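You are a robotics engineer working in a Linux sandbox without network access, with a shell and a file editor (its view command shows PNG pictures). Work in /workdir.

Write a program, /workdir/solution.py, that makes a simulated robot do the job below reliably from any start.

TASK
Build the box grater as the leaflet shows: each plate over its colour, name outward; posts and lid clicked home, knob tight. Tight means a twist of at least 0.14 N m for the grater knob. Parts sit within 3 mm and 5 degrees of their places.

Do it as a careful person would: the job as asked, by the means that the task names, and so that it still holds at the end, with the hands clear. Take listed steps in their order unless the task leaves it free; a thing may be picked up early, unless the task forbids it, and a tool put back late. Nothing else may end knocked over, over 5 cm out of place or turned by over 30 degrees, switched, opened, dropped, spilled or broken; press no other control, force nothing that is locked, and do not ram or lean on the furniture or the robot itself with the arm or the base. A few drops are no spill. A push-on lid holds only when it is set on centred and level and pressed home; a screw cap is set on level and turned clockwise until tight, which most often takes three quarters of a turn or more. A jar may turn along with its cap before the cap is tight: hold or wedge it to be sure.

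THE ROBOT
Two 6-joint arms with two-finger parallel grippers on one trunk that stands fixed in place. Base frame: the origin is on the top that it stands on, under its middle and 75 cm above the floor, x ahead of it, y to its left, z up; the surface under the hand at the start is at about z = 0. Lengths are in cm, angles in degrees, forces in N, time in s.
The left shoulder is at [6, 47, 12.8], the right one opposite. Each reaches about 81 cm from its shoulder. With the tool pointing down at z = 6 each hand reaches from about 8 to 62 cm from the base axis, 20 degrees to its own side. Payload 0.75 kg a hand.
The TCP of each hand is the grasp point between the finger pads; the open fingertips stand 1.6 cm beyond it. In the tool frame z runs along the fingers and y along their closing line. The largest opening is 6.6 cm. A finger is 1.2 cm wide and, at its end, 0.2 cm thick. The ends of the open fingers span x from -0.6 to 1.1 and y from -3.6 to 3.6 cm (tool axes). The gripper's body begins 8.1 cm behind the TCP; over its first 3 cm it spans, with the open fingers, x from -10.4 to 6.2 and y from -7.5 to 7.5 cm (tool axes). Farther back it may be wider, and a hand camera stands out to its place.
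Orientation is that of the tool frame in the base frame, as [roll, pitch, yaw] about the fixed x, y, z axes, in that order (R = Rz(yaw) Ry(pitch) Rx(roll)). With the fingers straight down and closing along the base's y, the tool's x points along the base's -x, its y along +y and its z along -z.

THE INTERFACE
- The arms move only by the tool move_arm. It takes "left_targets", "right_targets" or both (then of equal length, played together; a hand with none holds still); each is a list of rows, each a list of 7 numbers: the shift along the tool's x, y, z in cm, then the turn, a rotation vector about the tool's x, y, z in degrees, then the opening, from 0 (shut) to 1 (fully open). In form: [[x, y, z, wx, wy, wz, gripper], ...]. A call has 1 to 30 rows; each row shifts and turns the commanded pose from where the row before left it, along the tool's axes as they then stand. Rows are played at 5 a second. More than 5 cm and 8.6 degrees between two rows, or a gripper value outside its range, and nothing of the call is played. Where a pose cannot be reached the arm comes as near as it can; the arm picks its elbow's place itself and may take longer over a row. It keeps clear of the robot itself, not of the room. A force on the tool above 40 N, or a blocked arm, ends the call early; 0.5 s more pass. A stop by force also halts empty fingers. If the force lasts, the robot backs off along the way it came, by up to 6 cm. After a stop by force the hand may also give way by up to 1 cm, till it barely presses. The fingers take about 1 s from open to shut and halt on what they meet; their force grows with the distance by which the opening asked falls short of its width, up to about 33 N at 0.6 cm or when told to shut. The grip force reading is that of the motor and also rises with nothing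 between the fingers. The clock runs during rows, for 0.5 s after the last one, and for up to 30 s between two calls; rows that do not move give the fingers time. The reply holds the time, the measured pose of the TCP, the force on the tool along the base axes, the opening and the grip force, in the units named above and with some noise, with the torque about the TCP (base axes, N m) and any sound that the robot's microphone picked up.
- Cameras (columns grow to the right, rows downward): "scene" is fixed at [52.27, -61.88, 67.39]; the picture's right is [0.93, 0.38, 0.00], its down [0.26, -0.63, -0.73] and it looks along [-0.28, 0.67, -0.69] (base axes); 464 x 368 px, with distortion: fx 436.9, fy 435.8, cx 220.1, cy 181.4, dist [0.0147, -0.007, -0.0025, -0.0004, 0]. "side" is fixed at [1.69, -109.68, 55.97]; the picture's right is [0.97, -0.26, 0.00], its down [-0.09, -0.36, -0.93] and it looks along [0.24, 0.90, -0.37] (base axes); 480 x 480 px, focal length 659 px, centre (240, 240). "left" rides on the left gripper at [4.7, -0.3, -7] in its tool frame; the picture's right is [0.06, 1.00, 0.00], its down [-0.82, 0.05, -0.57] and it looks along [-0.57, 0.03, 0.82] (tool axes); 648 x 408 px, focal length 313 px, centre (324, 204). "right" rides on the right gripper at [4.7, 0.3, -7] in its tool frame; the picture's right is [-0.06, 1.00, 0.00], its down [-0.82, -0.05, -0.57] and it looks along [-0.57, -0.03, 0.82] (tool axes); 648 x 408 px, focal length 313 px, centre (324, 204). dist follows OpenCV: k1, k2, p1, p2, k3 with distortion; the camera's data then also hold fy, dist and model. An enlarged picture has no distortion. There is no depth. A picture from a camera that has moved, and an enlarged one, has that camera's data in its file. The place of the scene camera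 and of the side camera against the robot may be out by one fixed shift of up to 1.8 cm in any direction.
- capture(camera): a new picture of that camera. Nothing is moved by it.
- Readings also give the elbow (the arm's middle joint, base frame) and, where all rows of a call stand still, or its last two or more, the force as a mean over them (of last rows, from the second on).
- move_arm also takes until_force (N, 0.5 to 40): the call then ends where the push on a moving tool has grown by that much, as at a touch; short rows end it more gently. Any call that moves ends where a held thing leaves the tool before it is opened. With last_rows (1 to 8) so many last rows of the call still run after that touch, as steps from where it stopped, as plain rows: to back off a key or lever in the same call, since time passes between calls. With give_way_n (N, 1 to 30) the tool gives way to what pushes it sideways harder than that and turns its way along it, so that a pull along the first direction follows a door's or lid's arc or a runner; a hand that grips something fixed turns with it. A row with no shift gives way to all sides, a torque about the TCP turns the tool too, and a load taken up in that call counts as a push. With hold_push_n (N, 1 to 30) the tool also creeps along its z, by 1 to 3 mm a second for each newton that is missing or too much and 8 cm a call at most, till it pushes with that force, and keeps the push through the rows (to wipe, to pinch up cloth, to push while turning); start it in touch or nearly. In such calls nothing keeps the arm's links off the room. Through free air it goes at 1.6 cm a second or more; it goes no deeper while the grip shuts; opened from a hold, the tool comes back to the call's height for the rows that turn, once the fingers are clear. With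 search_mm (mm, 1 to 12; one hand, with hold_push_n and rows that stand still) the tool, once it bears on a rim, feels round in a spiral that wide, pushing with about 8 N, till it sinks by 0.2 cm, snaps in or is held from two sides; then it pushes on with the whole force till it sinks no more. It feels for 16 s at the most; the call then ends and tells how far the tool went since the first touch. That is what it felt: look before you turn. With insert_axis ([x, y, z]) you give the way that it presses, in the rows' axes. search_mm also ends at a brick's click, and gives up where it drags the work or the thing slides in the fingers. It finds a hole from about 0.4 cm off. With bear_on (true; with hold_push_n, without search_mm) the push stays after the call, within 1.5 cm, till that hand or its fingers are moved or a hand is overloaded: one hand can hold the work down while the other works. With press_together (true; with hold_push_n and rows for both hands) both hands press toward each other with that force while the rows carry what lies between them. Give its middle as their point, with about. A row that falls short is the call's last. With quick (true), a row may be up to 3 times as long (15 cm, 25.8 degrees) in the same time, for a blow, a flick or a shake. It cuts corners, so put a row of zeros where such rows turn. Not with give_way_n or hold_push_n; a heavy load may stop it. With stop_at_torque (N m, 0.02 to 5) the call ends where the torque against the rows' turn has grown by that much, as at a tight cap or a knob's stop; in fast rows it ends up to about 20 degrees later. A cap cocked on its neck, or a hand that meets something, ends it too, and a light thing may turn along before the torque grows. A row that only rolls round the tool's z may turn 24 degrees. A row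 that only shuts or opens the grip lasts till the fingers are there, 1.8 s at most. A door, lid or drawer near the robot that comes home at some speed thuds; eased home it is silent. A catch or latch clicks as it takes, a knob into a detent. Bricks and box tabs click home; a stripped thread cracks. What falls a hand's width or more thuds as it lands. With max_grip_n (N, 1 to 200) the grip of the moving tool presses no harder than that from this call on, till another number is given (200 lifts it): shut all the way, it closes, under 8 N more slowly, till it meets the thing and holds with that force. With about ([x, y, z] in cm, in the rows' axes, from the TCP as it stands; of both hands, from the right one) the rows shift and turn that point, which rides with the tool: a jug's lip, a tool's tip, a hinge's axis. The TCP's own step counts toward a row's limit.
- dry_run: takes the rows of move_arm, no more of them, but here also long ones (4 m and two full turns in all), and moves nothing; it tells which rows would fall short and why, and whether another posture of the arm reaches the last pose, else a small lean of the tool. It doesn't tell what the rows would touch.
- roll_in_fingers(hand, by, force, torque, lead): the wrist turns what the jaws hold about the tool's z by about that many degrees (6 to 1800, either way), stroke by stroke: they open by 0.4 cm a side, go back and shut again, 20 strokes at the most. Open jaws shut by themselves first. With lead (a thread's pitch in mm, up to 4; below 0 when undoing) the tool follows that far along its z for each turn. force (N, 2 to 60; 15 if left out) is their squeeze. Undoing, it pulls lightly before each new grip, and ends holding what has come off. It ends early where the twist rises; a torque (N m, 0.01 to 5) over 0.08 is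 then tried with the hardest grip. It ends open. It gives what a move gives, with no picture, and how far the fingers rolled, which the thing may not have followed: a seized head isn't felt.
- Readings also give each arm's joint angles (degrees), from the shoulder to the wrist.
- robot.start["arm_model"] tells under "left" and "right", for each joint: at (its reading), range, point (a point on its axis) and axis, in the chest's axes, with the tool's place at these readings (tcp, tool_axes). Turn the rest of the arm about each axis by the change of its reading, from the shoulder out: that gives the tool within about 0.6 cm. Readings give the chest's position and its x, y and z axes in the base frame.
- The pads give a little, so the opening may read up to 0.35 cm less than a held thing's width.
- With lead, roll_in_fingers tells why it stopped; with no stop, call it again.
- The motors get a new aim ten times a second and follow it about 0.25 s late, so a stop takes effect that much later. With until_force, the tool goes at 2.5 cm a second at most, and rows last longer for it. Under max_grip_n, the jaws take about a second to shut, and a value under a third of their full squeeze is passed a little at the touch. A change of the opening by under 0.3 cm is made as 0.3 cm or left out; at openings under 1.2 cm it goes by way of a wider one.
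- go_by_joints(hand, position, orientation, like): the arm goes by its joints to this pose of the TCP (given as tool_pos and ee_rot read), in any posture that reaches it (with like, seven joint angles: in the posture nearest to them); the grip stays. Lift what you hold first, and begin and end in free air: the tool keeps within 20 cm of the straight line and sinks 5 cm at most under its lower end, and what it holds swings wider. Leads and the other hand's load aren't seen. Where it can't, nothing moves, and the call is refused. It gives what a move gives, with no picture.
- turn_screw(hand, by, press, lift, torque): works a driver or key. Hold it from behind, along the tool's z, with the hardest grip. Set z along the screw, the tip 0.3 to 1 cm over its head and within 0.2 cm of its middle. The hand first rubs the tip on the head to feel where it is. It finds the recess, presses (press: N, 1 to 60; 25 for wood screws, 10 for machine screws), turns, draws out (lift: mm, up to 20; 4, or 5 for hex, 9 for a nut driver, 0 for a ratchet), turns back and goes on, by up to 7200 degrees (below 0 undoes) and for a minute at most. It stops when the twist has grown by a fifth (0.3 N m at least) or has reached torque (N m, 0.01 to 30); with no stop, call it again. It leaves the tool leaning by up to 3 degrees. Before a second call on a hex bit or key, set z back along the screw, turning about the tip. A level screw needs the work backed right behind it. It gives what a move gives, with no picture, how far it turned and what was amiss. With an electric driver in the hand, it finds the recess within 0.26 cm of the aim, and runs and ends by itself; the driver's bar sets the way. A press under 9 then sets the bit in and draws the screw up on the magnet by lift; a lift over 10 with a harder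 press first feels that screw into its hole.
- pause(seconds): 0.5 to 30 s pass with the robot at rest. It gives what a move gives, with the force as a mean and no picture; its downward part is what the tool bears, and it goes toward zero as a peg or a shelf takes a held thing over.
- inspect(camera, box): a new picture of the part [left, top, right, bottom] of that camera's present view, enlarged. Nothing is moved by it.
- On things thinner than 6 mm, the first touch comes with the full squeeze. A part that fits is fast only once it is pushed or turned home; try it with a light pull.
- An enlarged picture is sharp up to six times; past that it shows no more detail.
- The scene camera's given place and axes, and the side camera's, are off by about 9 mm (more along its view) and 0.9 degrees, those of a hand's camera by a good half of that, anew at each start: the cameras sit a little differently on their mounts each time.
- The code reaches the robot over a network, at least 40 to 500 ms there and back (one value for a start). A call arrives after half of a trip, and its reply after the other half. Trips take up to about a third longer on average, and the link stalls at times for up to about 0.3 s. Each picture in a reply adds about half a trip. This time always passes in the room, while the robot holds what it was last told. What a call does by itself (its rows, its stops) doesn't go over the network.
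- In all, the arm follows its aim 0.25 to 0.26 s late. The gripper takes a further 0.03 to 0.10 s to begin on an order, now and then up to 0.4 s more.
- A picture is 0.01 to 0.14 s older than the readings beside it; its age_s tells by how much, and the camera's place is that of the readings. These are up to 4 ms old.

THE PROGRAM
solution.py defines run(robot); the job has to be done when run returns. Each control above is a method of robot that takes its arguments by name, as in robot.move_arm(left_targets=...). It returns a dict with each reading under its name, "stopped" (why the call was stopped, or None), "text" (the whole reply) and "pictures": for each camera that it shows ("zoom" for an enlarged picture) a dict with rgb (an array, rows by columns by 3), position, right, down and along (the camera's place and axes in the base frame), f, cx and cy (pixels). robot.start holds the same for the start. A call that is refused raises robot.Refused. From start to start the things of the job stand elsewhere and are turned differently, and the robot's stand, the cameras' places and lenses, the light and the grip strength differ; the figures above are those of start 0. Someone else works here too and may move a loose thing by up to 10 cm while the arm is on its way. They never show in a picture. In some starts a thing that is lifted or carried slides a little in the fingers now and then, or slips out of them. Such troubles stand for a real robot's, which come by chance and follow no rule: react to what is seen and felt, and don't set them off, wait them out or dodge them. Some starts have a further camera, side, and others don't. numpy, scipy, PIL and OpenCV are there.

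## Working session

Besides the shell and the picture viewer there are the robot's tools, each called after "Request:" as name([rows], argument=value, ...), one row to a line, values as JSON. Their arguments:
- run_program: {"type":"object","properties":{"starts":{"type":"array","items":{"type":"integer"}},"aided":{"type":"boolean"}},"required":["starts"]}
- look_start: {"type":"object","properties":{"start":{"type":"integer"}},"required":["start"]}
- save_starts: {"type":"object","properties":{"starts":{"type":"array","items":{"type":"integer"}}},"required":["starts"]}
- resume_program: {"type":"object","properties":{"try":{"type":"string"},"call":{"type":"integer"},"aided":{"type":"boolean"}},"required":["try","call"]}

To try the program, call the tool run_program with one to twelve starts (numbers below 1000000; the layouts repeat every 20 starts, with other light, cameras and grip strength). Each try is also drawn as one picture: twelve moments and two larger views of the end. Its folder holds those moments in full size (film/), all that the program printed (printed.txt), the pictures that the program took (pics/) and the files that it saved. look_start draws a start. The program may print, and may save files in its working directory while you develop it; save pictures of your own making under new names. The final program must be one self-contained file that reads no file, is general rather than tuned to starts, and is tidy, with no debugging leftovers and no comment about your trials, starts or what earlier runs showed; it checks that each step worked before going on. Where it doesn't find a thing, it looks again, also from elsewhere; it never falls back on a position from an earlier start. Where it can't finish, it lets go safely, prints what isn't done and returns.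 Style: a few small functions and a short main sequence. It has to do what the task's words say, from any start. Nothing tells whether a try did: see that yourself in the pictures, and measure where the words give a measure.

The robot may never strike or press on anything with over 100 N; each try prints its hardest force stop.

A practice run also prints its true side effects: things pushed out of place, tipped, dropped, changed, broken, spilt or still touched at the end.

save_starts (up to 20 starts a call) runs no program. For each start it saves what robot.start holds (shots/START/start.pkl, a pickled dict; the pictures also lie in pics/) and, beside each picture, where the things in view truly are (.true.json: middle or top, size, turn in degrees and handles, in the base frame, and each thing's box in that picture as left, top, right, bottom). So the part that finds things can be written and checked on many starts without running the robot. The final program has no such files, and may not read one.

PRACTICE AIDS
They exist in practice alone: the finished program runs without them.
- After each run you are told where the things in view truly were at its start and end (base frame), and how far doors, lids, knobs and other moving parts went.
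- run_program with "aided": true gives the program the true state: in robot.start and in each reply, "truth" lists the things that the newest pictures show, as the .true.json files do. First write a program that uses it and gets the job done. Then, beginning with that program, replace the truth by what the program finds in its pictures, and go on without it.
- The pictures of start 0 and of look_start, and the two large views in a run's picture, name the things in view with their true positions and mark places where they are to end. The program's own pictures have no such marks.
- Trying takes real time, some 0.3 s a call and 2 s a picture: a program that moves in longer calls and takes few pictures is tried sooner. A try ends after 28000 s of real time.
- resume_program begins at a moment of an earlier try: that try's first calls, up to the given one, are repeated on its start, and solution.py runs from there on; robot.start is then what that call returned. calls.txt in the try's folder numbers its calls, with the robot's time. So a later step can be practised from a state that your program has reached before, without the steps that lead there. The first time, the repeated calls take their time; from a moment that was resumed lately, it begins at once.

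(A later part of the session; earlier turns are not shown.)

View /workdir/runs/073_start365/film.png

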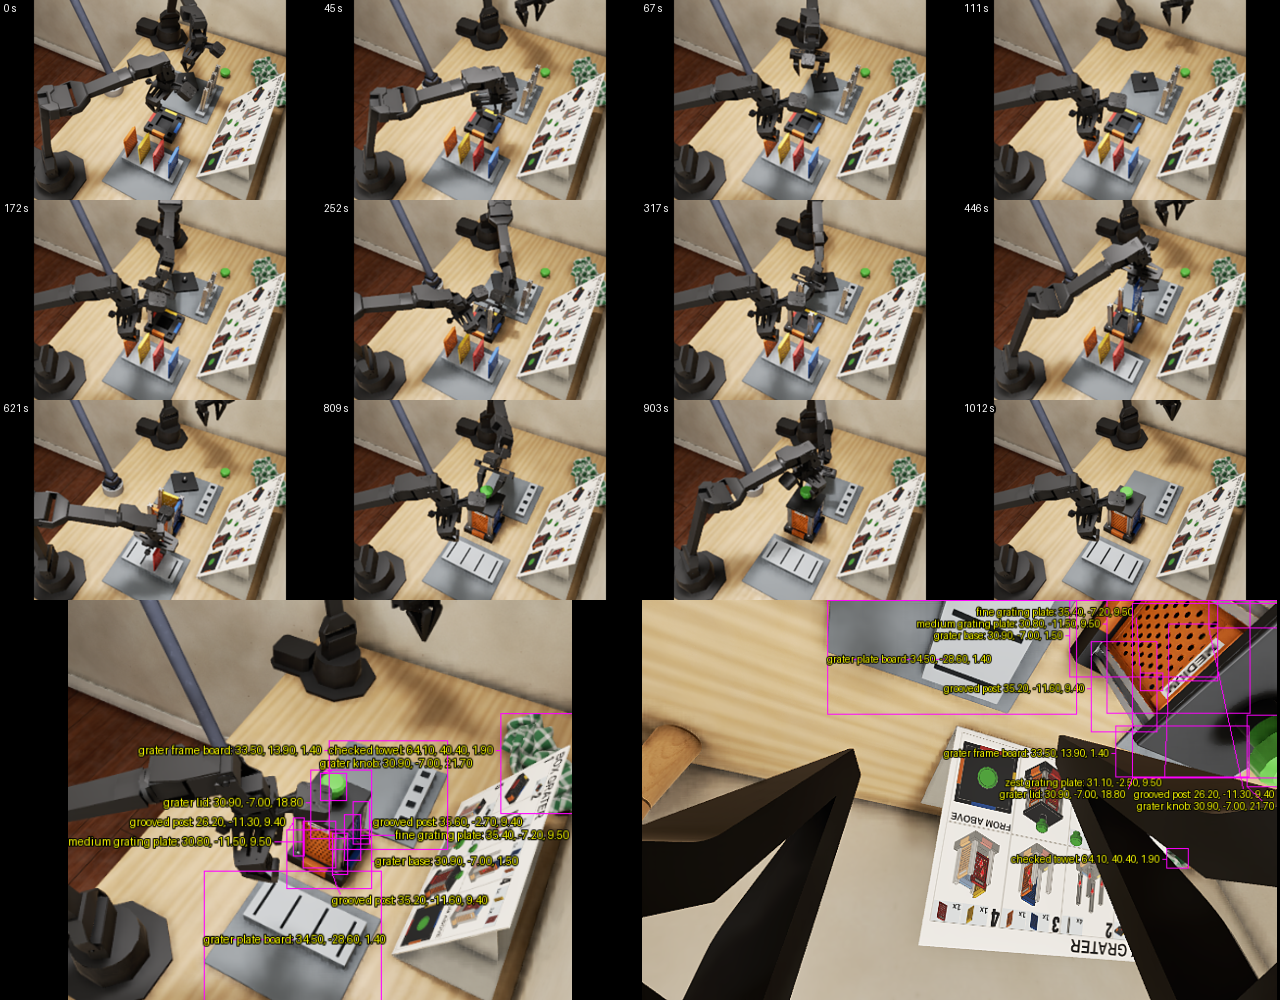

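Request:
run_program(starts=[372,373,374,375,376,377,378,379,382,385,386,390])

```text
start 372: the program ran to its end; ended at 919 s after 411 calls; force stops 0; side effects: none; picture: runs/074_start372/film.png
truly, at the start (base frame, cm): grater base middle [33.3, -6.3, 1.5], turned -89.0 degrees; coarse grating plate middle [37.6, -25.6, 7.3], turned -89.0 degrees; medium grating plate middle [25.6, -25.8, 7.3], turned -89.0 degrees; fine grating plate middle [43.6, -25.5, 7.3], turned -89.0 degrees; zest grating plate middle [31.6, -25.7, 7.3], turned -89.0 degrees; grooved post middle [43.0, 22.1, 8.8], turned -90.0 degrees; grooved post middle [43.0, 17.1, 8.8], turned -90.0 degrees; grooved post middle [43.0, 12.1, 8.8], turned -90.0 degrees; grooved post middle [43.0, 7.1, 8.8], turned -90.0 degrees; grater lid middle [32.6, 11.7, 3.0], turned 169.0 degrees; grater knob middle [31.1, 25.8, 2.7], turned -151.0 degrees; grater frame board middle [34.5, 14.6, 1.4], turned -90.0 degrees; grater plate board middle [35.0, -29.7, 1.4], turned -89.0 degrees; grater leaflet middle [60.3, -1.5, 13.3], turned -92.0 degrees
truly, at the end (base frame, cm): grater base middle [33.4, -6.5, 1.5], turned -91.0 degrees; coarse grating plate middle [28.9, -6.5, 9.5], turned -91.0 degrees; medium grating plate middle [33.3, -11.0, 9.5], turned -1.0 degrees; fine grating plate middle [37.9, -6.7, 9.5], turned 89.0 degrees; zest grating plate middle [33.5, -2.1, 9.5], turned 179.0 degrees; grooved post middle [28.8, -10.9, 9.4], turned -91.0 degrees; grooved post middle [37.8, -11.1, 9.4], turned -91.0 degrees; grooved post middle [29.0, -1.9, 9.4], turned -91.0 degrees; grooved post middle [38.0, -2.1, 9.4], turned -90.0 degrees; grater lid middle [33.4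, -6.5, 18.8], turned 179.0 degrees; grater knob middle [33.4, -6.5, 21.7], turned -108.0 degrees; grater plate board middle [35.0, -29.7, 1.4], turned -89.0 degrees; grater frame board middle [34.5, 14.6, 1.4], turned -90.0 degrees; checked towel middle [64.1, 40.4, 1.9], its own corners [[60.2, 50.6, 0.1], [54.9, 41.1, 0.1], [71.9, 35.1, 1.0], [72.2, 38.5, 0.1]], 22% lying open
The grater is built.

start 373: the program ran to its end; ended at 952 s after 425 calls; force stops 0; side effects: none; picture: runs/074_start373/film.png
truly, at the start (base frame, cm): grater base middle [26.2, -0.8, 1.5], turned -91.0 degrees; coarse grating plate middle [33.6, -20.8, 7.3], turned -91.0 degrees; medium grating plate middle [21.6, -20.6, 7.3], turned -91.0 degrees; fine grating plate middle [39.6, -20.9, 7.3], turned -91.0 degrees; zest grating plate middle [27.6, -20.7, 7.3], turned -91.0 degrees; grooved post middle [38.0, 27.1, 8.8], turned -90.0 degrees; grooved post middle [38.0, 22.1, 8.8], turned -90.0 degrees; grooved post middle [38.0, 17.1, 8.8], turned -90.0 degrees; grooved post middle [38.0, 12.1, 8.8], turned -90.0 degrees; grater lid middle [24.5, 15.6, 3.0], turned -90.0 degrees; grater knob middle [30.6, 38.8, 1.9], turned 17.0 degrees; grater frame board middle [29.5, 19.6, 1.4], turned -90.0 degrees; grater plate board middle [30.8, -24.7, 1.4], turned -91.0 degrees; grater leaflet middle [55.8, 3.0, 13.3], turned -90.0 degrees; checked towel middle [59.1, 45.4, 1.9], its own corners [[55.2, 55.6, 0.1], [49.8, 46.1, 0.1], [66.9, 40.1, 1.0], [67.2, 43.5, 0.1]], 22% lying open
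truly, at the end (base frame, cm): grater base middle [27.0, -3.6, 1.5], turned -71.0 degrees; coarse grating plate middle [22.8, -5.1, 9.5], turned -70.0 degrees; medium grating plate middle [28.4, -7.8, 9.5], turned 19.0 degrees; fine grating plate middle [31.2, -2.1, 9.5], turned 109.0 degrees; zest grating plate middle [25.5, 0.7, 9.5], turned -161.0 degrees; grooved post middle [24.2, -9.3, 9.4], turned -70.0 degrees; grooved post middle [32.7, -6.3, 9.4], turned -70.0 degrees; grooved post middle [21.3, -0.8, 9.4], turned -71.0 degrees; grooved post middle [29.7, 2.2, 9.4], turned -161.0 degrees; grater lid middle [27.0, -3.6, 18.8], turned 20.0 degrees; grater knob middle [27.0, -3.6, 21.7], turned 97.0 degrees; grater plate board middle [30.8, -24.7, 1.4], turned -91.0 degrees; grater frame board middle [29.5, 19.6, 1.4], turned -90.0 degrees; checked towel middle [59.1, 45.4, 1.9], its own corners [[55.2, 55.6, 0.1], [49.8, 46.1, 0.1], [66.9, 40.1, 1.0], [67.2, 43.5, 0.1]], 22% lying open; grater leaflet middle [55.8, 3.0, 13.3], turned -90.0 degrees
The grater is built.

start 374: the program ran to its end; ended at 905 s after 416 calls; force stops 0; side effects: none; picture: runs/074_start374/film.png
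truly, at the start (base frame, cm): grater base middle [26.7, -11.5, 1.5], turned -86.0 degrees; coarse grating plate middle [33.5, -30.9, 7.3], turned -90.0 degrees; medium grating plate middle [21.5, -30.9, 7.3], turned -90.0 degrees; fine grating plate middle [39.5, -30.9, 7.3], turned -90.0 degrees; zest grating plate middle [27.5, -30.9, 7.3], turned -90.0 degrees; grooved post middle [38.9, 17.6, 8.8], turned -87.0 degrees; grooved post middle [39.2, 12.6, 8.8], turned -87.0 degrees; grooved post middle [39.4, 7.6, 8.8], turned -87.0 degrees; grooved post middle [39.7, 2.6, 8.8], turned -87.0 degrees; grater lid middle [21.4, 6.7, 3.0], turned -170.0 degrees; grater knob middle [30.1, 29.7, 1.9], turned -163.0 degrees; grater frame board middle [30.8, 9.7, 1.4], turned -87.0 degrees; grater plate board middle [30.8, -34.9, 1.4], turned -90.0 degrees; grater leaflet middle [57.0, -11.5, 13.3], turned -91.0 degrees; checked towel middle [59.1, 35.4, 1.9], its own corners [[55.2, 45.6, 0.1], [49.8, 36.1, 0.1], [66.9, 30.1, 1.0], [67.2, 33.5, 0.1]], 22% lying open
truly, at the end (base frame, cm): grater base middle [26.4, -11.3, 1.5], turned -98.0 degrees; coarse grating plate middle [21.9, -10.6, 9.5], turned -97.0 degrees; medium grating plate middle [25.7, -15.8, 9.5], turned -7.0 degrees; fine grating plate middle [30.8, -11.9, 9.5], turned 83.0 degrees; zest grating plate middle [26.9, -6.8, 9.5], turned 173.0 degrees; grooved post middle [21.3, -15.1, 9.4], turned -98.0 degrees; grooved post middle [30.2, -16.3, 9.4], turned -98.0 degrees; grooved post middle [22.5, -6.2, 9.4], turned -97.0 degrees; grooved post middle [31.4, -7.4, 9.4], turned -97.0 degrees; grater lid middle [26.4, -11.3, 18.8], turned -97.0 degrees; grater knob middle [26.4, -11.3, 21.7],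 turned -24.0 degrees; grater plate board middle [30.8, -34.9, 1.4], turned -90.0 degrees; grater frame board middle [30.8, 9.7, 1.4], turned -87.0 degrees; grater leaflet middle [57.0, -11.5, 13.3], turned -91.0 degrees; checked towel middle [59.1, 35.4, 1.9], its own corners [[55.2, 45.6, 0.1], [49.8, 36.1, 0.1], [66.9, 30.1, 1.0], [67.2, 33.5, 0.1]], 22% lying open
The grater is built.

start 375: the program ran to its end; ended at 871 s after 390 calls; force stops 0; side effects: none; picture: runs/074_start375/film.png
truly, at the start (base frame, cm): grater base middle [31.0, -7.0, 1.5], turned -90.0 degrees; coarse grating plate middle [38.3, -26.4, 7.3], turned -88.0 degrees; medium grating plate middle [26.3, -26.9, 7.3], turned -88.0 degrees; fine grating plate middle [44.3, -26.2, 7.3], turned -88.0 degrees; zest grating plate middle [32.3, -26.7, 7.3], turned -88.0 degrees; grooved post middle [43.0, 22.1, 8.8], turned -90.0 degrees; grooved post middle [43.0, 17.1, 8.8], turned -90.0 degrees; grooved post middle [43.0, 12.1, 8.8], turned -90.0 degrees; grooved post middle [43.0, 7.1, 8.8], turned -90.0 degrees; grater lid middle [29.5, 10.6, 3.0], turned -90.0 degrees; grater knob middle [28.1, 33.3, 1.9], turned 111.0 degrees; grater plate board middle [35.8, -30.5, 1.4], turned -88.0 degrees; grater frame board middle [34.5, 14.6, 1.4], turned -90.0 degrees; grater leaflet middle [62.0, -4.6, 13.3], turned -87.0 degrees
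truly, at the end (base frame, cm): grater base middle [30.9, -6.8, 1.5], turned -95.0 degrees; coarse grating plate middle [26.4, -6.5, 9.5], turned -94.0 degrees; medium grating plate middle [30.6, -11.4, 9.5], turned -5.0 degrees; fine grating plate middle [35.4, -7.3, 9.5], turned 86.0 degrees; zest grating plate middle [31.2, -2.4, 9.5], turned 175.0 degrees; grooved post middle [26.0, -10.9, 9.4], turned -95.0 degrees; grooved post middle [35.0, -11.7, 9.4], turned -95.0 degrees; grooved post middle [26.8, -2.0, 9.4], turned -94.0 degrees; grooved post middle [35.8, -2.7, 9.4], turned -95.0 degrees; grater lid middle [30.9, -6.8, 18.8], turned -95.0 degrees; grater knob middle [30.9, -6.8, 21.7], turned 166.0 degrees; grater plate board middle [35.8, -30.5, 1.4], turned -88.0 degrees; grater frame board middle [34.5, 14.6, 1.4], turned -90.0 degrees; checked towel middle [64.1, 40.4, 1.9], its own corners [[60.2, 50.6, 0.1], [54.8, 41.1, 0.1], [71.9, 35.1, 1.0], [72.2, 38.5, 0.1]], 22% lying open; grater leaflet middle [62.0, -4.6, 13.3], turned -87.0 degrees
The grater is built.

start 376: the program ran to its end; ended at 1115 s after 491 calls; force stops 0; side effects: none; picture: runs/074_start376/film.png
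truly, at the start (base frame, cm): grater base middle [26.0, -12.0, 1.5], turned -90.0 degrees; coarse grating plate middle [33.0, -31.2, 7.3], turned -88.0 degrees; medium grating plate middle [21.1, -31.7, 7.3], turned -88.0 degrees; fine grating plate middle [39.0, -30.9, 7.3], turned -88.0 degrees; zest grating plate middle [27.1, -31.4, 7.3], turned -88.0 degrees; grooved post middle [37.3, 16.3, 8.8], turned -92.0 degrees; grooved post middle [37.2, 11.3, 8.8], turned -92.0 degrees; grooved post middle [37.0, 6.3, 8.8], turned -92.0 degrees; grooved post middle [36.8, 1.3, 8.8], turned -92.0 degrees; grater lid middle [23.4, 5.3, 3.0], turned -92.0 degrees; grater knob middle [18.9, 27.5, 1.9], turned -25.0 degrees; grater frame board middle [28.6, 9.1, 1.4], turned -92.0 degrees; grater plate board middle [30.5, -35.3, 1.4], turned -88.0 degrees; grater leaflet middle [55.1, -18.1, 13.3], turned -90.0 degrees; checked towel middle [59.1, 35.4, 1.9], its own corners [[55.2, 45.6, 0.1], [49.9, 36.1, 0.1], [66.9, 30.1, 1.0], [67.2, 33.5, 0.1]], 22% lying open
truly, at the end (base frame, cm): grater base middle [25.7, -11.5, 1.5], turned -92.0 degrees; coarse grating plate middle [21.2, -11.4, 9.5], turned -92.0 degrees; medium grating plate middle [25.6, -16.1, 9.5], turned -2.0 degrees; fine grating plate middle [30.1, -11.6, 9.5], turned 89.0 degrees; zest grating plate middle [25.8, -6.9, 9.5], turned 178.0 degrees; grooved post middle [21.0, -15.9, 9.4], turned -92.0 degrees; grooved post middle [30.0, -16.1, 9.4], turned -91.0 degrees; grooved post middle [21.3, -6.9, 9.4], turned -91.0 degrees; grooved post middle [30.3, -7.1, 9.4], turned -91.0 degrees; grater lid middle [25.7, -11.5, 18.8], turned -92.0 degrees; grater knob middle [25.7, -11.5, 21.7], turned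 32.0 degrees; grater plate board middle [30.5, -35.3, 1.4], turned -88.0 degrees; grater leaflet middle [55.1, -18.1, 13.3], turned -90.0 degrees; grater frame board middle [28.5, 9.2, 1.4], turned -92.0 degrees; checked towel middle [59.1, 35.4, 1.9], its own corners [[55.2, 45.6, 0.1], [49.9, 36.1, 0.1], [66.9, 30.1, 1.0], [67.2, 33.5, 0.1]], 22% lying open
The grater is built.

start 377: the program ran to its end; ended at 1122 s after 441 calls; force stops 0; side effects: none; picture: runs/074_start377/film.png
truly, at the start (base frame, cm): grater base middle [26.0, -2.0, 1.5], turned -90.0 degrees; coarse grating plate middle [34.3, -21.0, 7.3], turned -92.0 degrees; medium grating plate middle [22.3, -20.6, 7.3], turned -92.0 degrees; fine grating plate middle [40.3, -21.3, 7.3], turned -92.0 degrees; zest grating plate middle [28.3, -20.8, 7.3], turned -92.0 degrees; grooved post middle [38.0, 27.1, 8.8], turned -90.0 degrees; grooved post middle [38.0, 22.1, 8.8], turned -90.0 degrees; grooved post middle [38.0, 17.1, 8.8], turned -90.0 degrees; grooved post middle [38.0, 12.1, 8.8], turned -90.0 degrees; grater lid middle [25.7, 19.0, 3.0], turned -14.0 degrees; grater knob middle [19.3, 36.0, 1.9], turned 111.0 degrees; grater plate board middle [31.4, -24.9, 1.4], turned -92.0 degrees; grater frame board middle [29.5, 19.6, 1.4], turned -90.0 degrees; grater leaflet middle [56.9, -1.7, 13.3], turned -90.0 degrees
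truly, at the end (base frame, cm): grater base middle [25.7, -3.3, 1.5], turned -73.0 degrees; coarse grating plate middle [21.4, -4.6, 9.5], turned -73.0 degrees; medium grating plate middle [27.0, -7.6, 9.5], turned 17.0 degrees; fine grating plate middle [30.0, -1.9, 9.5], turned 107.0 degrees; zest grating plate middle [24.4, 1.1, 9.5], turned -163.0 degrees; grooved post middle [22.7, -8.9, 9.4], turned -73.0 degrees; grooved post middle [31.4, -6.3, 9.4], turned -73.0 degrees; grooved post middle [20.1, -0.3, 9.4], turned -163.0 degrees; grooved post middle [28.8, 2.3, 9.4], turned -163.0 degrees; grater lid middle [25.7, -3.3, 18.8], turned 17.0 degrees; grater knob middle [25.7, -3.3, 21.7], turned -165.0 degrees; grater plate board middle [31.4, -24.9, 1.4], turned -92.0 degrees; grater frame board middle [29.5, 19.6, 1.4], turned -90.0 degrees; checked towel middle [59.1, 45.4, 1.9], its own corners [[55.2, 55.6, 0.1], [49.8, 46.1, 0.1], [66.9, 40.1, 1.0], [67.2, 43.5, 0.1]], 22% lying open; grater leaflet middle [56.9, -1.7, 13.3], turned -90.0 degrees
The grater is built.

start 378: the program ran to its end; ended at 890 s after 401 calls; force stops 0; side effects: none; picture: runs/074_start378/film.png
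truly, at the start (base frame, cm): grater base middle [31.0, -12.0, 1.5], turned -90.0 degrees; coarse grating plate middle [37.5, -30.1, 7.3], turned -88.0 degrees; medium grating plate middle [25.5, -30.6, 7.3], turned -88.0 degrees; fine grating plate middle [43.5, -29.9, 7.3], turned -88.0 degrees; zest grating plate middle [31.5, -30.3, 7.3], turned -88.0 degrees; grooved post middle [43.0, 17.1, 8.8], turned -90.0 degrees; grooved post middle [43.0, 12.1, 8.8], turned -90.0 degrees; grooved post middle [43.0, 7.1, 8.8], turned -90.0 degrees; grooved post middle [43.0, 2.1, 8.8], turned -90.0 degrees; grater lid middle [20.3, 7.1, 2.8], turned -80.0 degrees; grater knob middle [39.8, 24.8, 1.9], turned 96.0 degrees; grater frame board middle [34.5, 9.6, 1.4], turned -90.0 degrees; grater plate board middle [34.9, -34.2, 1.4], turned -88.0 degrees; grater leaflet middle [61.5, -20.5, 13.3], turned -91.0 degrees; checked towel middle [64.1, 35.4, 1.9], its own corners [[60.2, 45.6, 0.1], [54.8, 36.1, 0.1], [71.9, 30.1, 1.0], [72.2, 33.5, 0.1]], 22% lying open
truly, at the end (base frame, cm): grater base middle [30.8, -11.6, 1.5], turned -94.0 degrees; coarse grating plate middle [26.3, -11.3, 9.5], turned -94.0 degrees; medium grating plate middle [30.6, -16.1, 9.5], turned -4.0 degrees; fine grating plate middle [35.3, -11.9, 9.5], turned 87.0 degrees; zest grating plate middle [31.1, -7.1, 9.5], turned 176.0 degrees; grooved post middle [26.0, -15.8, 9.4], turned -94.0 degrees; grooved post middle [35.0, -16.4, 9.4], turned -94.0 degrees; grooved post middle [26.7, -6.8, 9.4], turned -94.0 degrees; grooved post middle [35.6, -7.4, 9.4], turned -94.0 degrees; grater lid middle [30.8, -11.6, 18.8], turned -3.0 degrees; grater knob middle [30.8, -11.6, 21.7], turned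 93.0 degrees; grater plate board middle [34.9, -34.2, 1.4], turned -88.0 degrees; grater leaflet middle [61.5, -20.5, 13.3], turned -91.0 degrees; grater frame board middle [34.5, 9.6, 1.4], turned -90.0 degrees; checked towel middle [64.1, 35.4, 1.9], its own corners [[60.2, 45.6, 0.1], [54.8, 36.1, 0.1], [71.9, 30.1, 1.0], [72.2, 33.5, 0.1]], 22% lying open
The grater is built.

start 379: the program ran to its end; ended at 1034 s after 476 calls; force stops 0; side effects: none; picture: runs/074_start379/film.png
truly, at the start (base frame, cm): grater base middle [31.0, -2.0, 1.5], turned -90.0 degrees; coarse grating plate middle [38.7, -20.4, 7.3], turned -92.0 degrees; medium grating plate middle [26.7, -19.9, 7.3], turned -92.0 degrees; fine grating plate middle [44.7, -20.6, 7.3], turned -92.0 degrees; zest grating plate middle [32.7, -20.1, 7.3], turned -92.0 degrees; grooved post middle [43.0, 27.1, 8.8], turned -90.0 degrees; grooved post middle [43.0, 22.1, 8.8], turned -90.0 degrees; grooved post middle [43.0, 17.1, 8.8], turned -90.0 degrees; grooved post middle [43.0, 12.1, 8.8], turned -90.0 degrees; grater lid middle [29.6, 20.7, 3.0], turned 113.0 degrees; grater knob middle [41.9, 39.2, 1.9], turned 23.0 degrees; grater frame board middle [34.5, 19.6, 1.4], turned -90.0 degrees; grater plate board middle [35.8, -24.3, 1.4], turned -92.0 degrees; grater leaflet middle [61.7, 5.0, 13.3], turned -92.0 degrees; checked towel middle [64.1, 45.4, 1.9], its own corners [[60.2, 55.6, 0.1], [54.8, 46.1, 0.1], [71.9, 40.1, 1.0], [72.2, 43.5, 0.1]], 22% lying open
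truly, at the end (base frame, cm): grater base middle [27.9, -4.4, 1.5], turned -87.0 degrees; coarse grating plate middle [23.3, -4.7, 9.5], turned -87.0 degrees; medium grating plate middle [28.1, -9.0, 9.5], turned 3.0 degrees; fine grating plate middle [32.3, -4.2, 9.5], turned 94.0 degrees; zest grating plate middle [27.6, 0.1, 9.5], turned -177.0 degrees; grooved post middle [23.6, -9.2, 9.4], turned -86.0 degrees; grooved post middle [32.6, -8.6, 9.4], turned -86.0 degrees; grooved post middle [23.1, -0.2, 9.4], turned -86.0 degrees; grooved post middle [32.1, 0.3, 9.4], turned -87.0 degrees; grater lid middle [27.9, -4.4, 18.8], turned -177.0 degrees; grater knob middle [27.9, -4.4, 21.7], turned -130.0 degrees; grater plate board middle [35.8, -24.3, 1.4], turned -92.0 degrees; grater frame board middle [34.5, 19.6, 1.4], turned -90.0 degrees
The grater is built.

start 382: the program ran to its end; ended at 937 s after 429 calls; force stops 0; side effects: none; picture: runs/074_start382/film.png
truly, at the start (base frame, cm): grater base middle [26.0, -7.0, 1.5], turned -90.0 degrees; coarse grating plate middle [32.5, -26.5, 7.3], turned -87.0 degrees; medium grating plate middle [20.6, -27.2, 7.3], turned -87.0 degrees; fine grating plate middle [38.5, -26.2, 7.3], turned -87.0 degrees; zest grating plate middle [26.6, -26.8, 7.3], turned -87.0 degrees; grooved post middle [38.0, 22.1, 8.8], turned -90.0 degrees; grooved post middle [38.0, 17.1, 8.8], turned -90.0 degrees; grooved post middle [38.0, 12.1, 8.8], turned -90.0 degrees; grooved post middle [38.0, 7.1, 8.8], turned -90.0 degrees; grater lid middle [24.5, 10.6, 3.0], turned -90.0 degrees; grater knob middle [11.6, 32.8, 1.9], turned -150.0 degrees; grater frame board middle [29.5, 14.6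, 1.4], turned -90.0 degrees; grater plate board middle [30.0, -30.7, 1.4], turned -87.0 degrees; grater leaflet middle [56.5, -4.1, 13.3], turned -89.0 degrees
truly, at the end (base frame, cm): grater base middle [26.0, -7.2, 1.5], turned -95.0 degrees; coarse grating plate middle [21.5, -6.8, 9.5], turned -94.0 degrees; medium grating plate middle [25.6, -11.7, 9.5], turned -5.0 degrees; fine grating plate middle [30.5, -7.6, 9.5], turned 85.0 degrees; zest grating plate middle [26.3, -2.7, 9.5], turned 175.0 degrees; grooved post middle [21.1, -11.3, 9.4], turned -95.0 degrees; grooved post middle [30.1, -12.1, 9.4], turned -95.0 degrees; grooved post middle [21.9, -2.3, 9.4], turned -94.0 degrees; grooved post middle [30.9, -3.1, 9.4], turned -95.0 degrees; grater lid middle [26.0, -7.2, 18.8], turned -5.0 degrees; grater knob middle [26.0, -7.2, 21.7], turned -95.0 degrees; grater plate board middle [30.0, -30.7, 1.4], turned -87.0 degrees; grater frame board middle [29.5, 14.6, 1.4], turned -90.0 degrees; checked towel middle [59.1, 40.4, 1.9], its own corners [[55.2, 50.6, 0.1], [49.9, 41.1, 0.1], [66.9, 35.1, 1.0], [67.2, 38.5, 0.1]], 22% lying open; grater leaflet middle [56.5, -4.1, 13.3], turned -89.0 degrees
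The grater is built.

start 385: the program ran to its end; ended at 816 s after 394 calls; force stops 0; side effects: none; picture: runs/074_start385/film.png
truly, at the start (base frame, cm): grater base middle [31.0, -7.0, 1.5], turned -90.0 degrees; coarse grating plate middle [37.2, -24.6, 7.3], turned -90.0 degrees; medium grating plate middle [25.2, -24.6, 7.3], turned -90.0 degrees; fine grating plate middle [43.2, -24.6, 7.3], turned -90.0 degrees; zest grating plate middle [31.2, -24.6, 7.3], turned -90.0 degrees; grooved post middle [41.8, 21.6, 8.8], turned -88.0 degrees; grooved post middle [42.0, 16.6, 8.8], turned -88.0 degrees; grooved post middle [42.1, 11.6, 8.8], turned -88.0 degrees; grooved post middle [42.2, 6.6, 8.8], turned -88.0 degrees; grater lid middle [28.3, 19.4, 3.0], turned 126.0 degrees; grater knob middle [43.6, 34.0, 1.9], turned 34.0 degrees; grater frame board middle [33.5, 13.8, 1.4], turned -88.0 degrees; grater plate board middle [34.5, -28.6, 1.4], turned -90.0 degrees; grater leaflet middle [61.5, -1.4, 13.3], turned -90.0 degrees
truly, at the end (base frame, cm): grater base middle [30.9, -7.0, 1.5], turned -92.0 degrees; coarse grating plate middle [26.5, -6.9, 9.5], turned -92.0 degrees; medium grating plate middle [30.8, -11.5, 9.5], turned -1.0 degrees; fine grating plate middle [35.4, -7.1, 9.5], turned 88.0 degrees; zest grating plate middle [31.2, -2.5, 9.5], turned 178.0 degrees; grooved post middle [26.3, -11.4, 9.4], turned -91.0 degrees; grooved post middle [35.3, -11.7, 9.4], turned -92.0 degrees; grooved post middle [26.6, -2.4, 9.4], turned -92.0 degrees; grooved post middle [35.6, -2.7, 9.4], turned -92.0 degrees; grater lid middle [30.9, -7.0, 18.8], turned 178.0 degrees; grater knob middle [30.9, -7.0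, 21.7], turned -87.0 degrees; grater plate board middle [34.5, -28.6, 1.4], turned -90.0 degrees; grater frame board middle [33.5, 13.8, 1.4], turned -88.0 degrees; checked towel middle [64.1, 40.4, 1.9], its own corners [[60.2, 50.6, 0.1], [54.9, 41.1, 0.1], [71.9, 35.1, 1.0], [72.2, 38.5, 0.1]], 22% lying open
The grater is built.

start 386: the program ran to its end; ended at 1105 s after 436 calls; force stops 0; side effects: none; picture: runs/074_start386/film.png
truly, at the start (base frame, cm): grater base middle [33.4, -6.2, 1.5], turned -89.0 degrees; coarse grating plate middle [37.2, -24.6, 7.3], turned -90.0 degrees; medium grating plate middle [25.2, -24.6, 7.3], turned -90.0 degrees; fine grating plate middle [43.2, -24.6, 7.3], turned -90.0 degrees; zest grating plate middle [31.2, -24.6, 7.3], turned -90.0 degrees; grooved post middle [43.5, 22.5, 8.8], turned -90.0 degrees; grooved post middle [43.6, 17.5, 8.8], turned -90.0 degrees; grooved post middle [43.6, 12.5, 8.8], turned -90.0 degrees; grooved post middle [43.6, 7.5, 8.8], turned -90.0 degrees; grater lid middle [30.1, 10.9, 3.0], turned -90.0 degrees; grater knob middle [37.6, 26.2, 2.7], turned -7.0 degrees; grater frame board middle [35.1, 14.9, 1.4], turned -90.0 degrees; grater plate board middle [34.5, -28.6, 1.4], turned -90.0 degrees; grater leaflet middle [63.1, -3.8, 13.3], turned -90.0 degrees
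truly, at the end (base frame, cm): grater base middle [31.0, -7.3, 1.5], turned -95.0 degrees; coarse grating plate middle [26.5, -7.0, 9.5], turned -94.0 degrees; medium grating plate middle [30.6, -11.8, 9.5], turned -4.0 degrees; fine grating plate middle [35.6, -7.6, 9.5], turned 86.0 degrees; zest grating plate middle [31.3, -2.9, 9.5], turned 176.0 degrees; grooved post middle [26.2, -11.5, 9.4], turned -94.0 degrees; grooved post middle [35.1, -12.2, 9.4], turned -95.0 degrees; grooved post middle [26.9, -2.5, 9.4], turned -95.0 degrees; grooved post middle [35.9, -3.2, 9.4], turned -94.0 degrees; grater lid middle [31.0, -7.3, 18.8], turned -4.0 degrees; grater knob middle [31.0, -7.3, 21.7], turned 90.0 degrees; grater plate board middle [34.5, -28.6, 1.4], turned -90.0 degrees; grater frame board middle [35.1, 14.9, 1.4], turned -90.0 degrees; checked towel middle [64.1, 40.4, 1.9], its own corners [[60.2, 50.6, 0.1], [54.9, 41.1, 0.1], [71.9, 35.1, 1.0], [72.2, 38.5, 0.1]], 22% lying open
The grater is built.

start 390: the program ran to its end; ended at 968 s after 427 calls; force stops 0; side effects: none; picture: runs/074_start390/film.png
truly, at the start (base frame, cm): grater base middle [26.0, -12.0, 1.5], turned -90.0 degrees; coarse grating plate middle [32.5, -30.5, 7.3], turned -87.0 degrees; medium grating plate middle [20.5, -31.1, 7.3], turned -87.0 degrees; fine grating plate middle [38.5, -30.2, 7.3], turned -87.0 degrees; zest grating plate middle [26.5, -30.8, 7.3], turned -87.0 degrees; grooved post middle [36.6, 17.5, 8.8], turned -87.0 degrees; grooved post middle [36.9, 12.5, 8.8], turned -87.0 degrees; grooved post middle [37.2, 7.5, 8.8], turned -87.0 degrees; grooved post middle [37.5, 2.5, 8.8], turned -87.0 degrees; grater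 lid middle [16.8, 21.2, 2.7], turned -33.0 degrees; grater knob middle [28.6, 16.9, 2.7], turned 44.0 degrees; grater frame board middle [28.6, 9.5, 1.4], turned -87.0 degrees; grater plate board middle [30.0, -34.6, 1.4], turned -87.0 degrees; grater leaflet middle [56.2, -10.6, 13.3], turned -92.0 degrees
truly, at the end (base frame, cm): grater base middle [26.0, -12.0, 1.5], turned -89.0 degrees; coarse grating plate middle [21.5, -12.1, 9.5], turned -89.0 degrees; medium grating plate middle [26.1, -16.5, 9.5], turned 1.0 degrees; fine grating plate middle [30.4, -12.0, 9.5], turned 91.0 degrees; zest grating plate middle [25.9, -7.5, 9.5], turned -179.0 degrees; grooved post middle [21.5, -16.6, 9.4], turned -89.0 degrees; grooved post middle [30.5, -16.4, 9.4], turned -89.0 degrees; grater lid middle [26.0, -12.0, 18.8], turned 1.0 degrees; grater knob middle [26.0, -12.0, 21.7], turned 104.0 degrees; grater plate board middle [30.0, -34.6, 1.4], turned -87.0 degrees; grater leaflet middle [56.2, -10.6, 13.3], turned -92.0 degrees; grater frame board middle [28.6, 9.5, 1.4], turned -86.0 degrees; checked towel middle [59.1, 35.4, 1.9], its own corners [[55.2, 45.6, 0.1], [49.9, 36.1, 0.1], [66.9, 30.1, 1.0], [67.2, 33.5, 0.1]], 22% lying open
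The grater is built.
```

```bash
cd /workdir && md5sum solution.py runs/074_start390/solution.py && for d in runs/074_*; do echo -n "$d: "; grep go_by_joints $d/calls.txt | awk '{printf "%s(%ss) ", $1, $2}'; echo " inspects: $(grep -c inspect $d/calls.txt)"; done; python3 - <<'E'
from PIL import Image, ImageDraw
import glob
runs=sorted(glob.glob('/workdir/runs/074_*'))
fs=[(r[-3:],sorted(glob.glob(r+'/film/*.png'))[-1]) for r in runs]
fs+=[('390 '+f.split('/')[-1],f) for f in sorted(glob.glob(runs[-1]+'/film/*.png'))[6:10]]
W,H=400,317
im=Image.new('RGB',(W*4,H*4))
for k,(n,f) in enumerate(fs):
    p=Image.open(f).convert('RGB').resize((W,H)); ImageDraw.Draw(p).text((4,4),n,fill=(255,0,255)); im.paste(p,(k%4*W,k//4*H))
im.save('/tmp/m.png')
E
```

```text
fdbd2cbad566ed3b78c36e7868143bf6  solution.py
fdbd2cbad566ed3b78c36e7868143bf6  runs/074_start390/solution.py
runs/074_start372: 1(0.9s) 3(5.1s) 401(898.1s)  inspects: 43
runs/074_start373: 1(0.8s) 3(5.3s) 413(927.5s)  inspects: 44
runs/074_start374: 1(0.8s) 3(5.3s) 404(881.8s)  inspects: 43
runs/074_start375: 1(0.9s) 3(5.2s) 379(849.4s)  inspects: 43
runs/074_start376: 1(0.9s) 3(5.7s) 480(1093.1s)  inspects: 59
runs/074_start377: 1(1.0s) 3(5.2s) 429(1093.9s)  inspects: 49
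runs/074_start378: 1(0.9s) 3(5.2s) 389(866.4s)  inspects: 43
runs/074_start379: 1(0.8s) 3(4.9s) 292(619.0s) 311(664.6s) 332(725.5s) 465(1013.0s)  inspects: 56
runs/074_start382: 1(0.9s) 3(5.0s) 418(915.5s)  inspects: 44
runs/074_start385: 1(0.8s) 3(4.4s) 383(795.6s)  inspects: 43
runs/074_start386: 1(1.0s) 3(5.5s) 425(1078.9s)  inspects: 48
runs/074_start390: 1(0.9s) 3(6.0s) 194(459.5s) 413(942.0s)  inspects: 47
```

View /tmp/m.png

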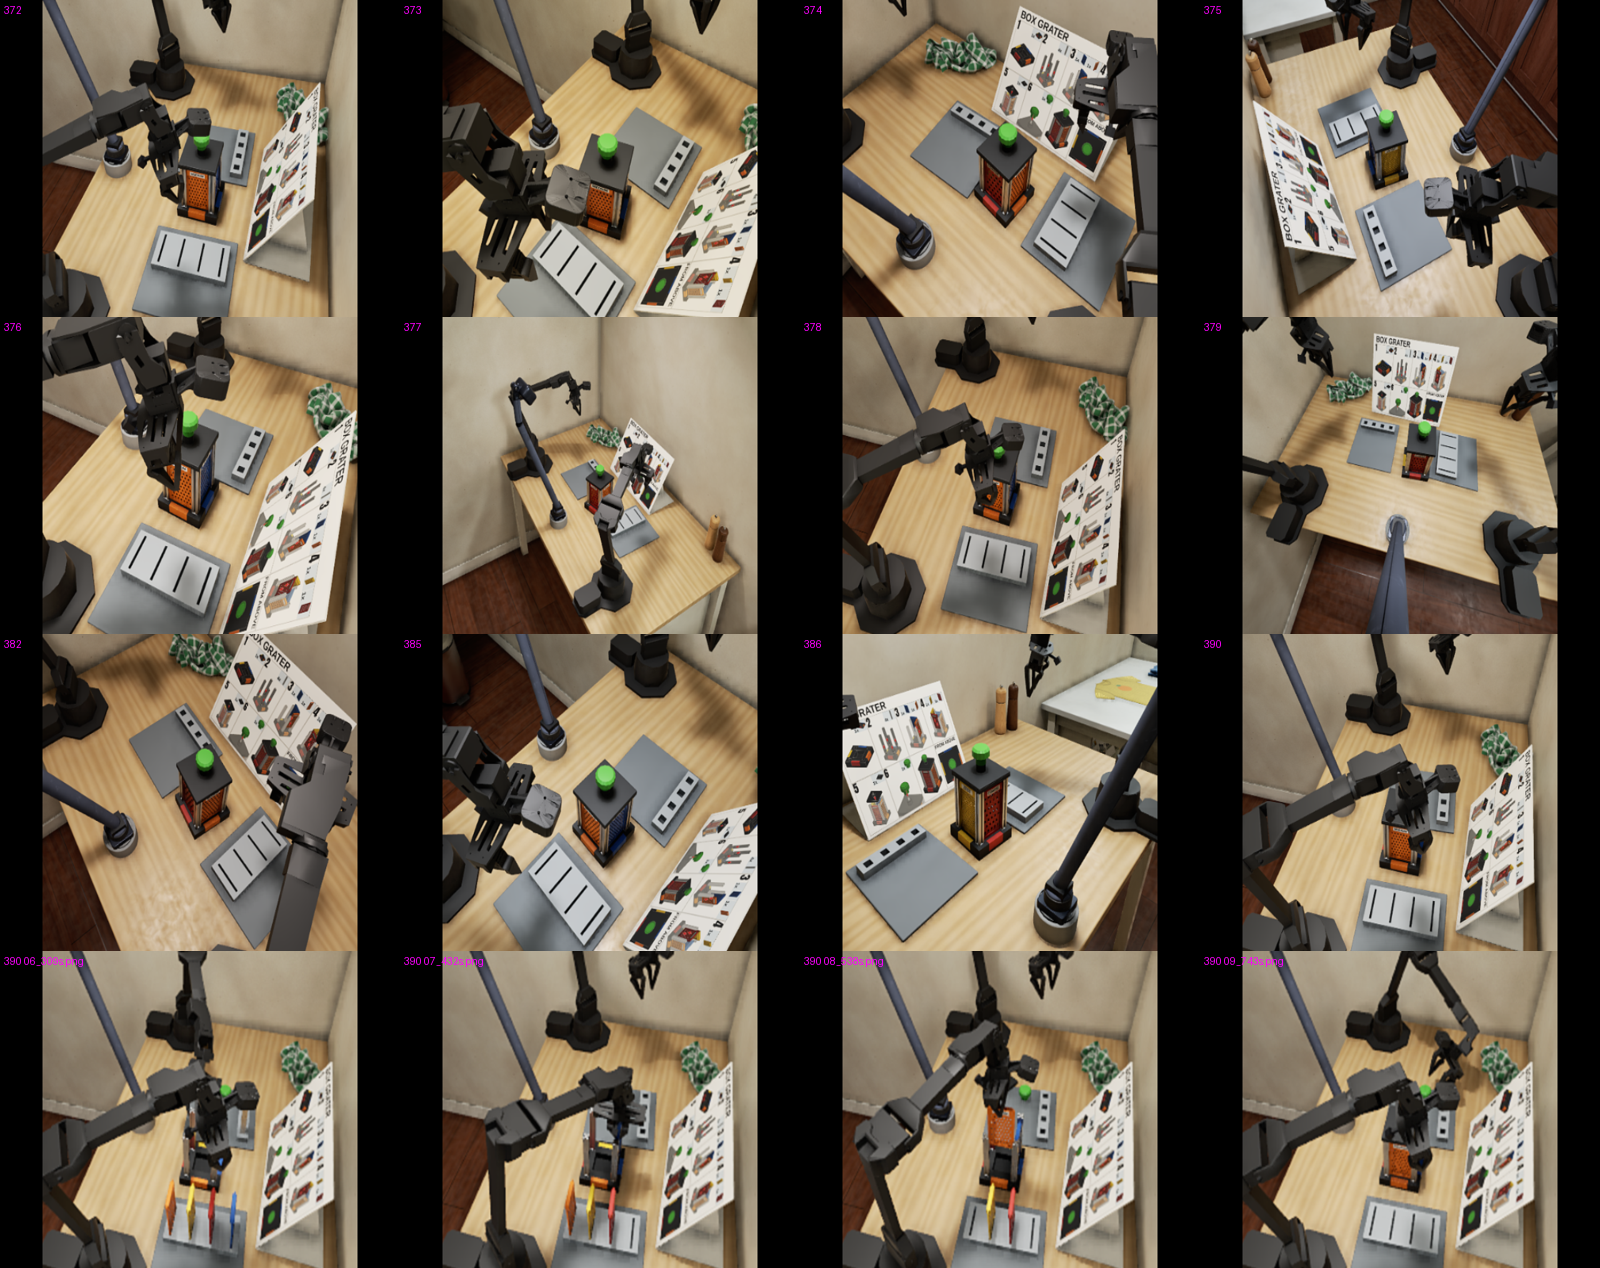

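```bash
cd /workdir && python3 - <<'E'
from PIL import Image, ImageDraw
import glob
def pics(s):
    d=f'/workdir/runs/074_start{s}'
    calls=[l.split() for l in open(d+'/calls.txt')]
    shots=[int(c[0]) for c in calls if c[3] in('inspect','capture')]
    files=[f for f in sorted(glob.glob(d+'/pics/*.png')) if '/000_' not in f]
    return list(zip(shots,files))
def around(s,call,a,b):
    P=pics(s); k=next(i for i,(c,f) in enumerate(P) if c>call); return [(f'{s} call {c}',f) for c,f in P[k-a:k+b]]
fs=around(379,292,1,1)+around(379,311,1,1)+around(379,332,1,1)+around(390,194,2,4)
W,H=400,252
def sheet(fs,out,C=4):
    im=Image.new('RGB',(W*C,H*((len(fs)+C-1)//C)))
    for k,(n,f) in enumerate(fs):
        p=Image.open(f).convert('RGB').resize((W,H)); ImageDraw.Draw(p).text((4,4),n,fill=(255,0,255)); im.paste(p,(k%C*W,k//C*H))
    im.save(out)
sheet(fs,'/tmp/m.png')
print([(c,f.split('_')[-1][0]) for c,f in pics(376)])
W,H=200,126
sheet([(str(c),f) for c,f in pics(376)[22:]],'/tmp/m2.png',8)
E
```

```text
[(5, 'z'), (7, 'z'), (9, 'z'), (11, 'z'), (13, 'z'), (15, 'z'), (17, 'z'), (19, 'z'), (22, 'z'), (24, 'z'), (26, 'z'), (28, 'z'), (30, 'z'), (32, 'z'), (34, 'z'), (36, 'z'), (38, 'z'), (40, 'z'), (43, 'z'), (45, 'z'), (47, 'z'), (49, 'z'), (51, 'z'), (55, 'l'), (62, 'l'), (65, 'z'), (67, 'z'), (77, 'l'), (80, 'l'), (87, 'l'), (90, 'z'), (92, 'z'), (100, 'l'), (103, 'z'), (105, 'z'), (111, 'l'), (114, 'z'), (116, 'z'), (121, 'l'), (124, 'z'), (126, 'z'), (133, 'l'), (136, 'z'), (138, 'z'), (150, 'l'), (153, 'l'), (160, 'l'), (163, 'z'), (165, 'z'), (175, 'l'), (178, 'l'), (184, 'l'), (187, 'z'), (189, 'z'), (194, 'l'), (197, 'z'), (199, 'z'), (208, 'l'), (212, 'r'), (219, 'r'), (222, 'z'), (224, 'z'), (235, 'r'), (239, 'r'), (246, 'r'), (249, 'z'), (251, 'z'), (263, 'r'),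 (266, 'r'), (272, 'r'), (275, 'z'), (277, 'z'), (291, 'r'), (294, 'r'), (301, 'r'), (304, 'z'), (306, 'z'), (317, 'r'), (321, 'l'), (323, 'z'), (325, 'z'), (327, 'z'), (329, 'z'), (332, 'l'), (338, 'l'), (341, 'z'), (343, 'z'), (354, 'l'), (357, 'l'), (363, 'l'), (366, 'z'), (368, 'z'), (385, 'l'), (388, 'z'), (390, 'z'), (403, 'l'), (411, 'r'), (423, 'r'), (431, 'r'), (442, 'r'), (450, 'r'), (459, 'r'), (473, 'r'), (489, 'r')]
```

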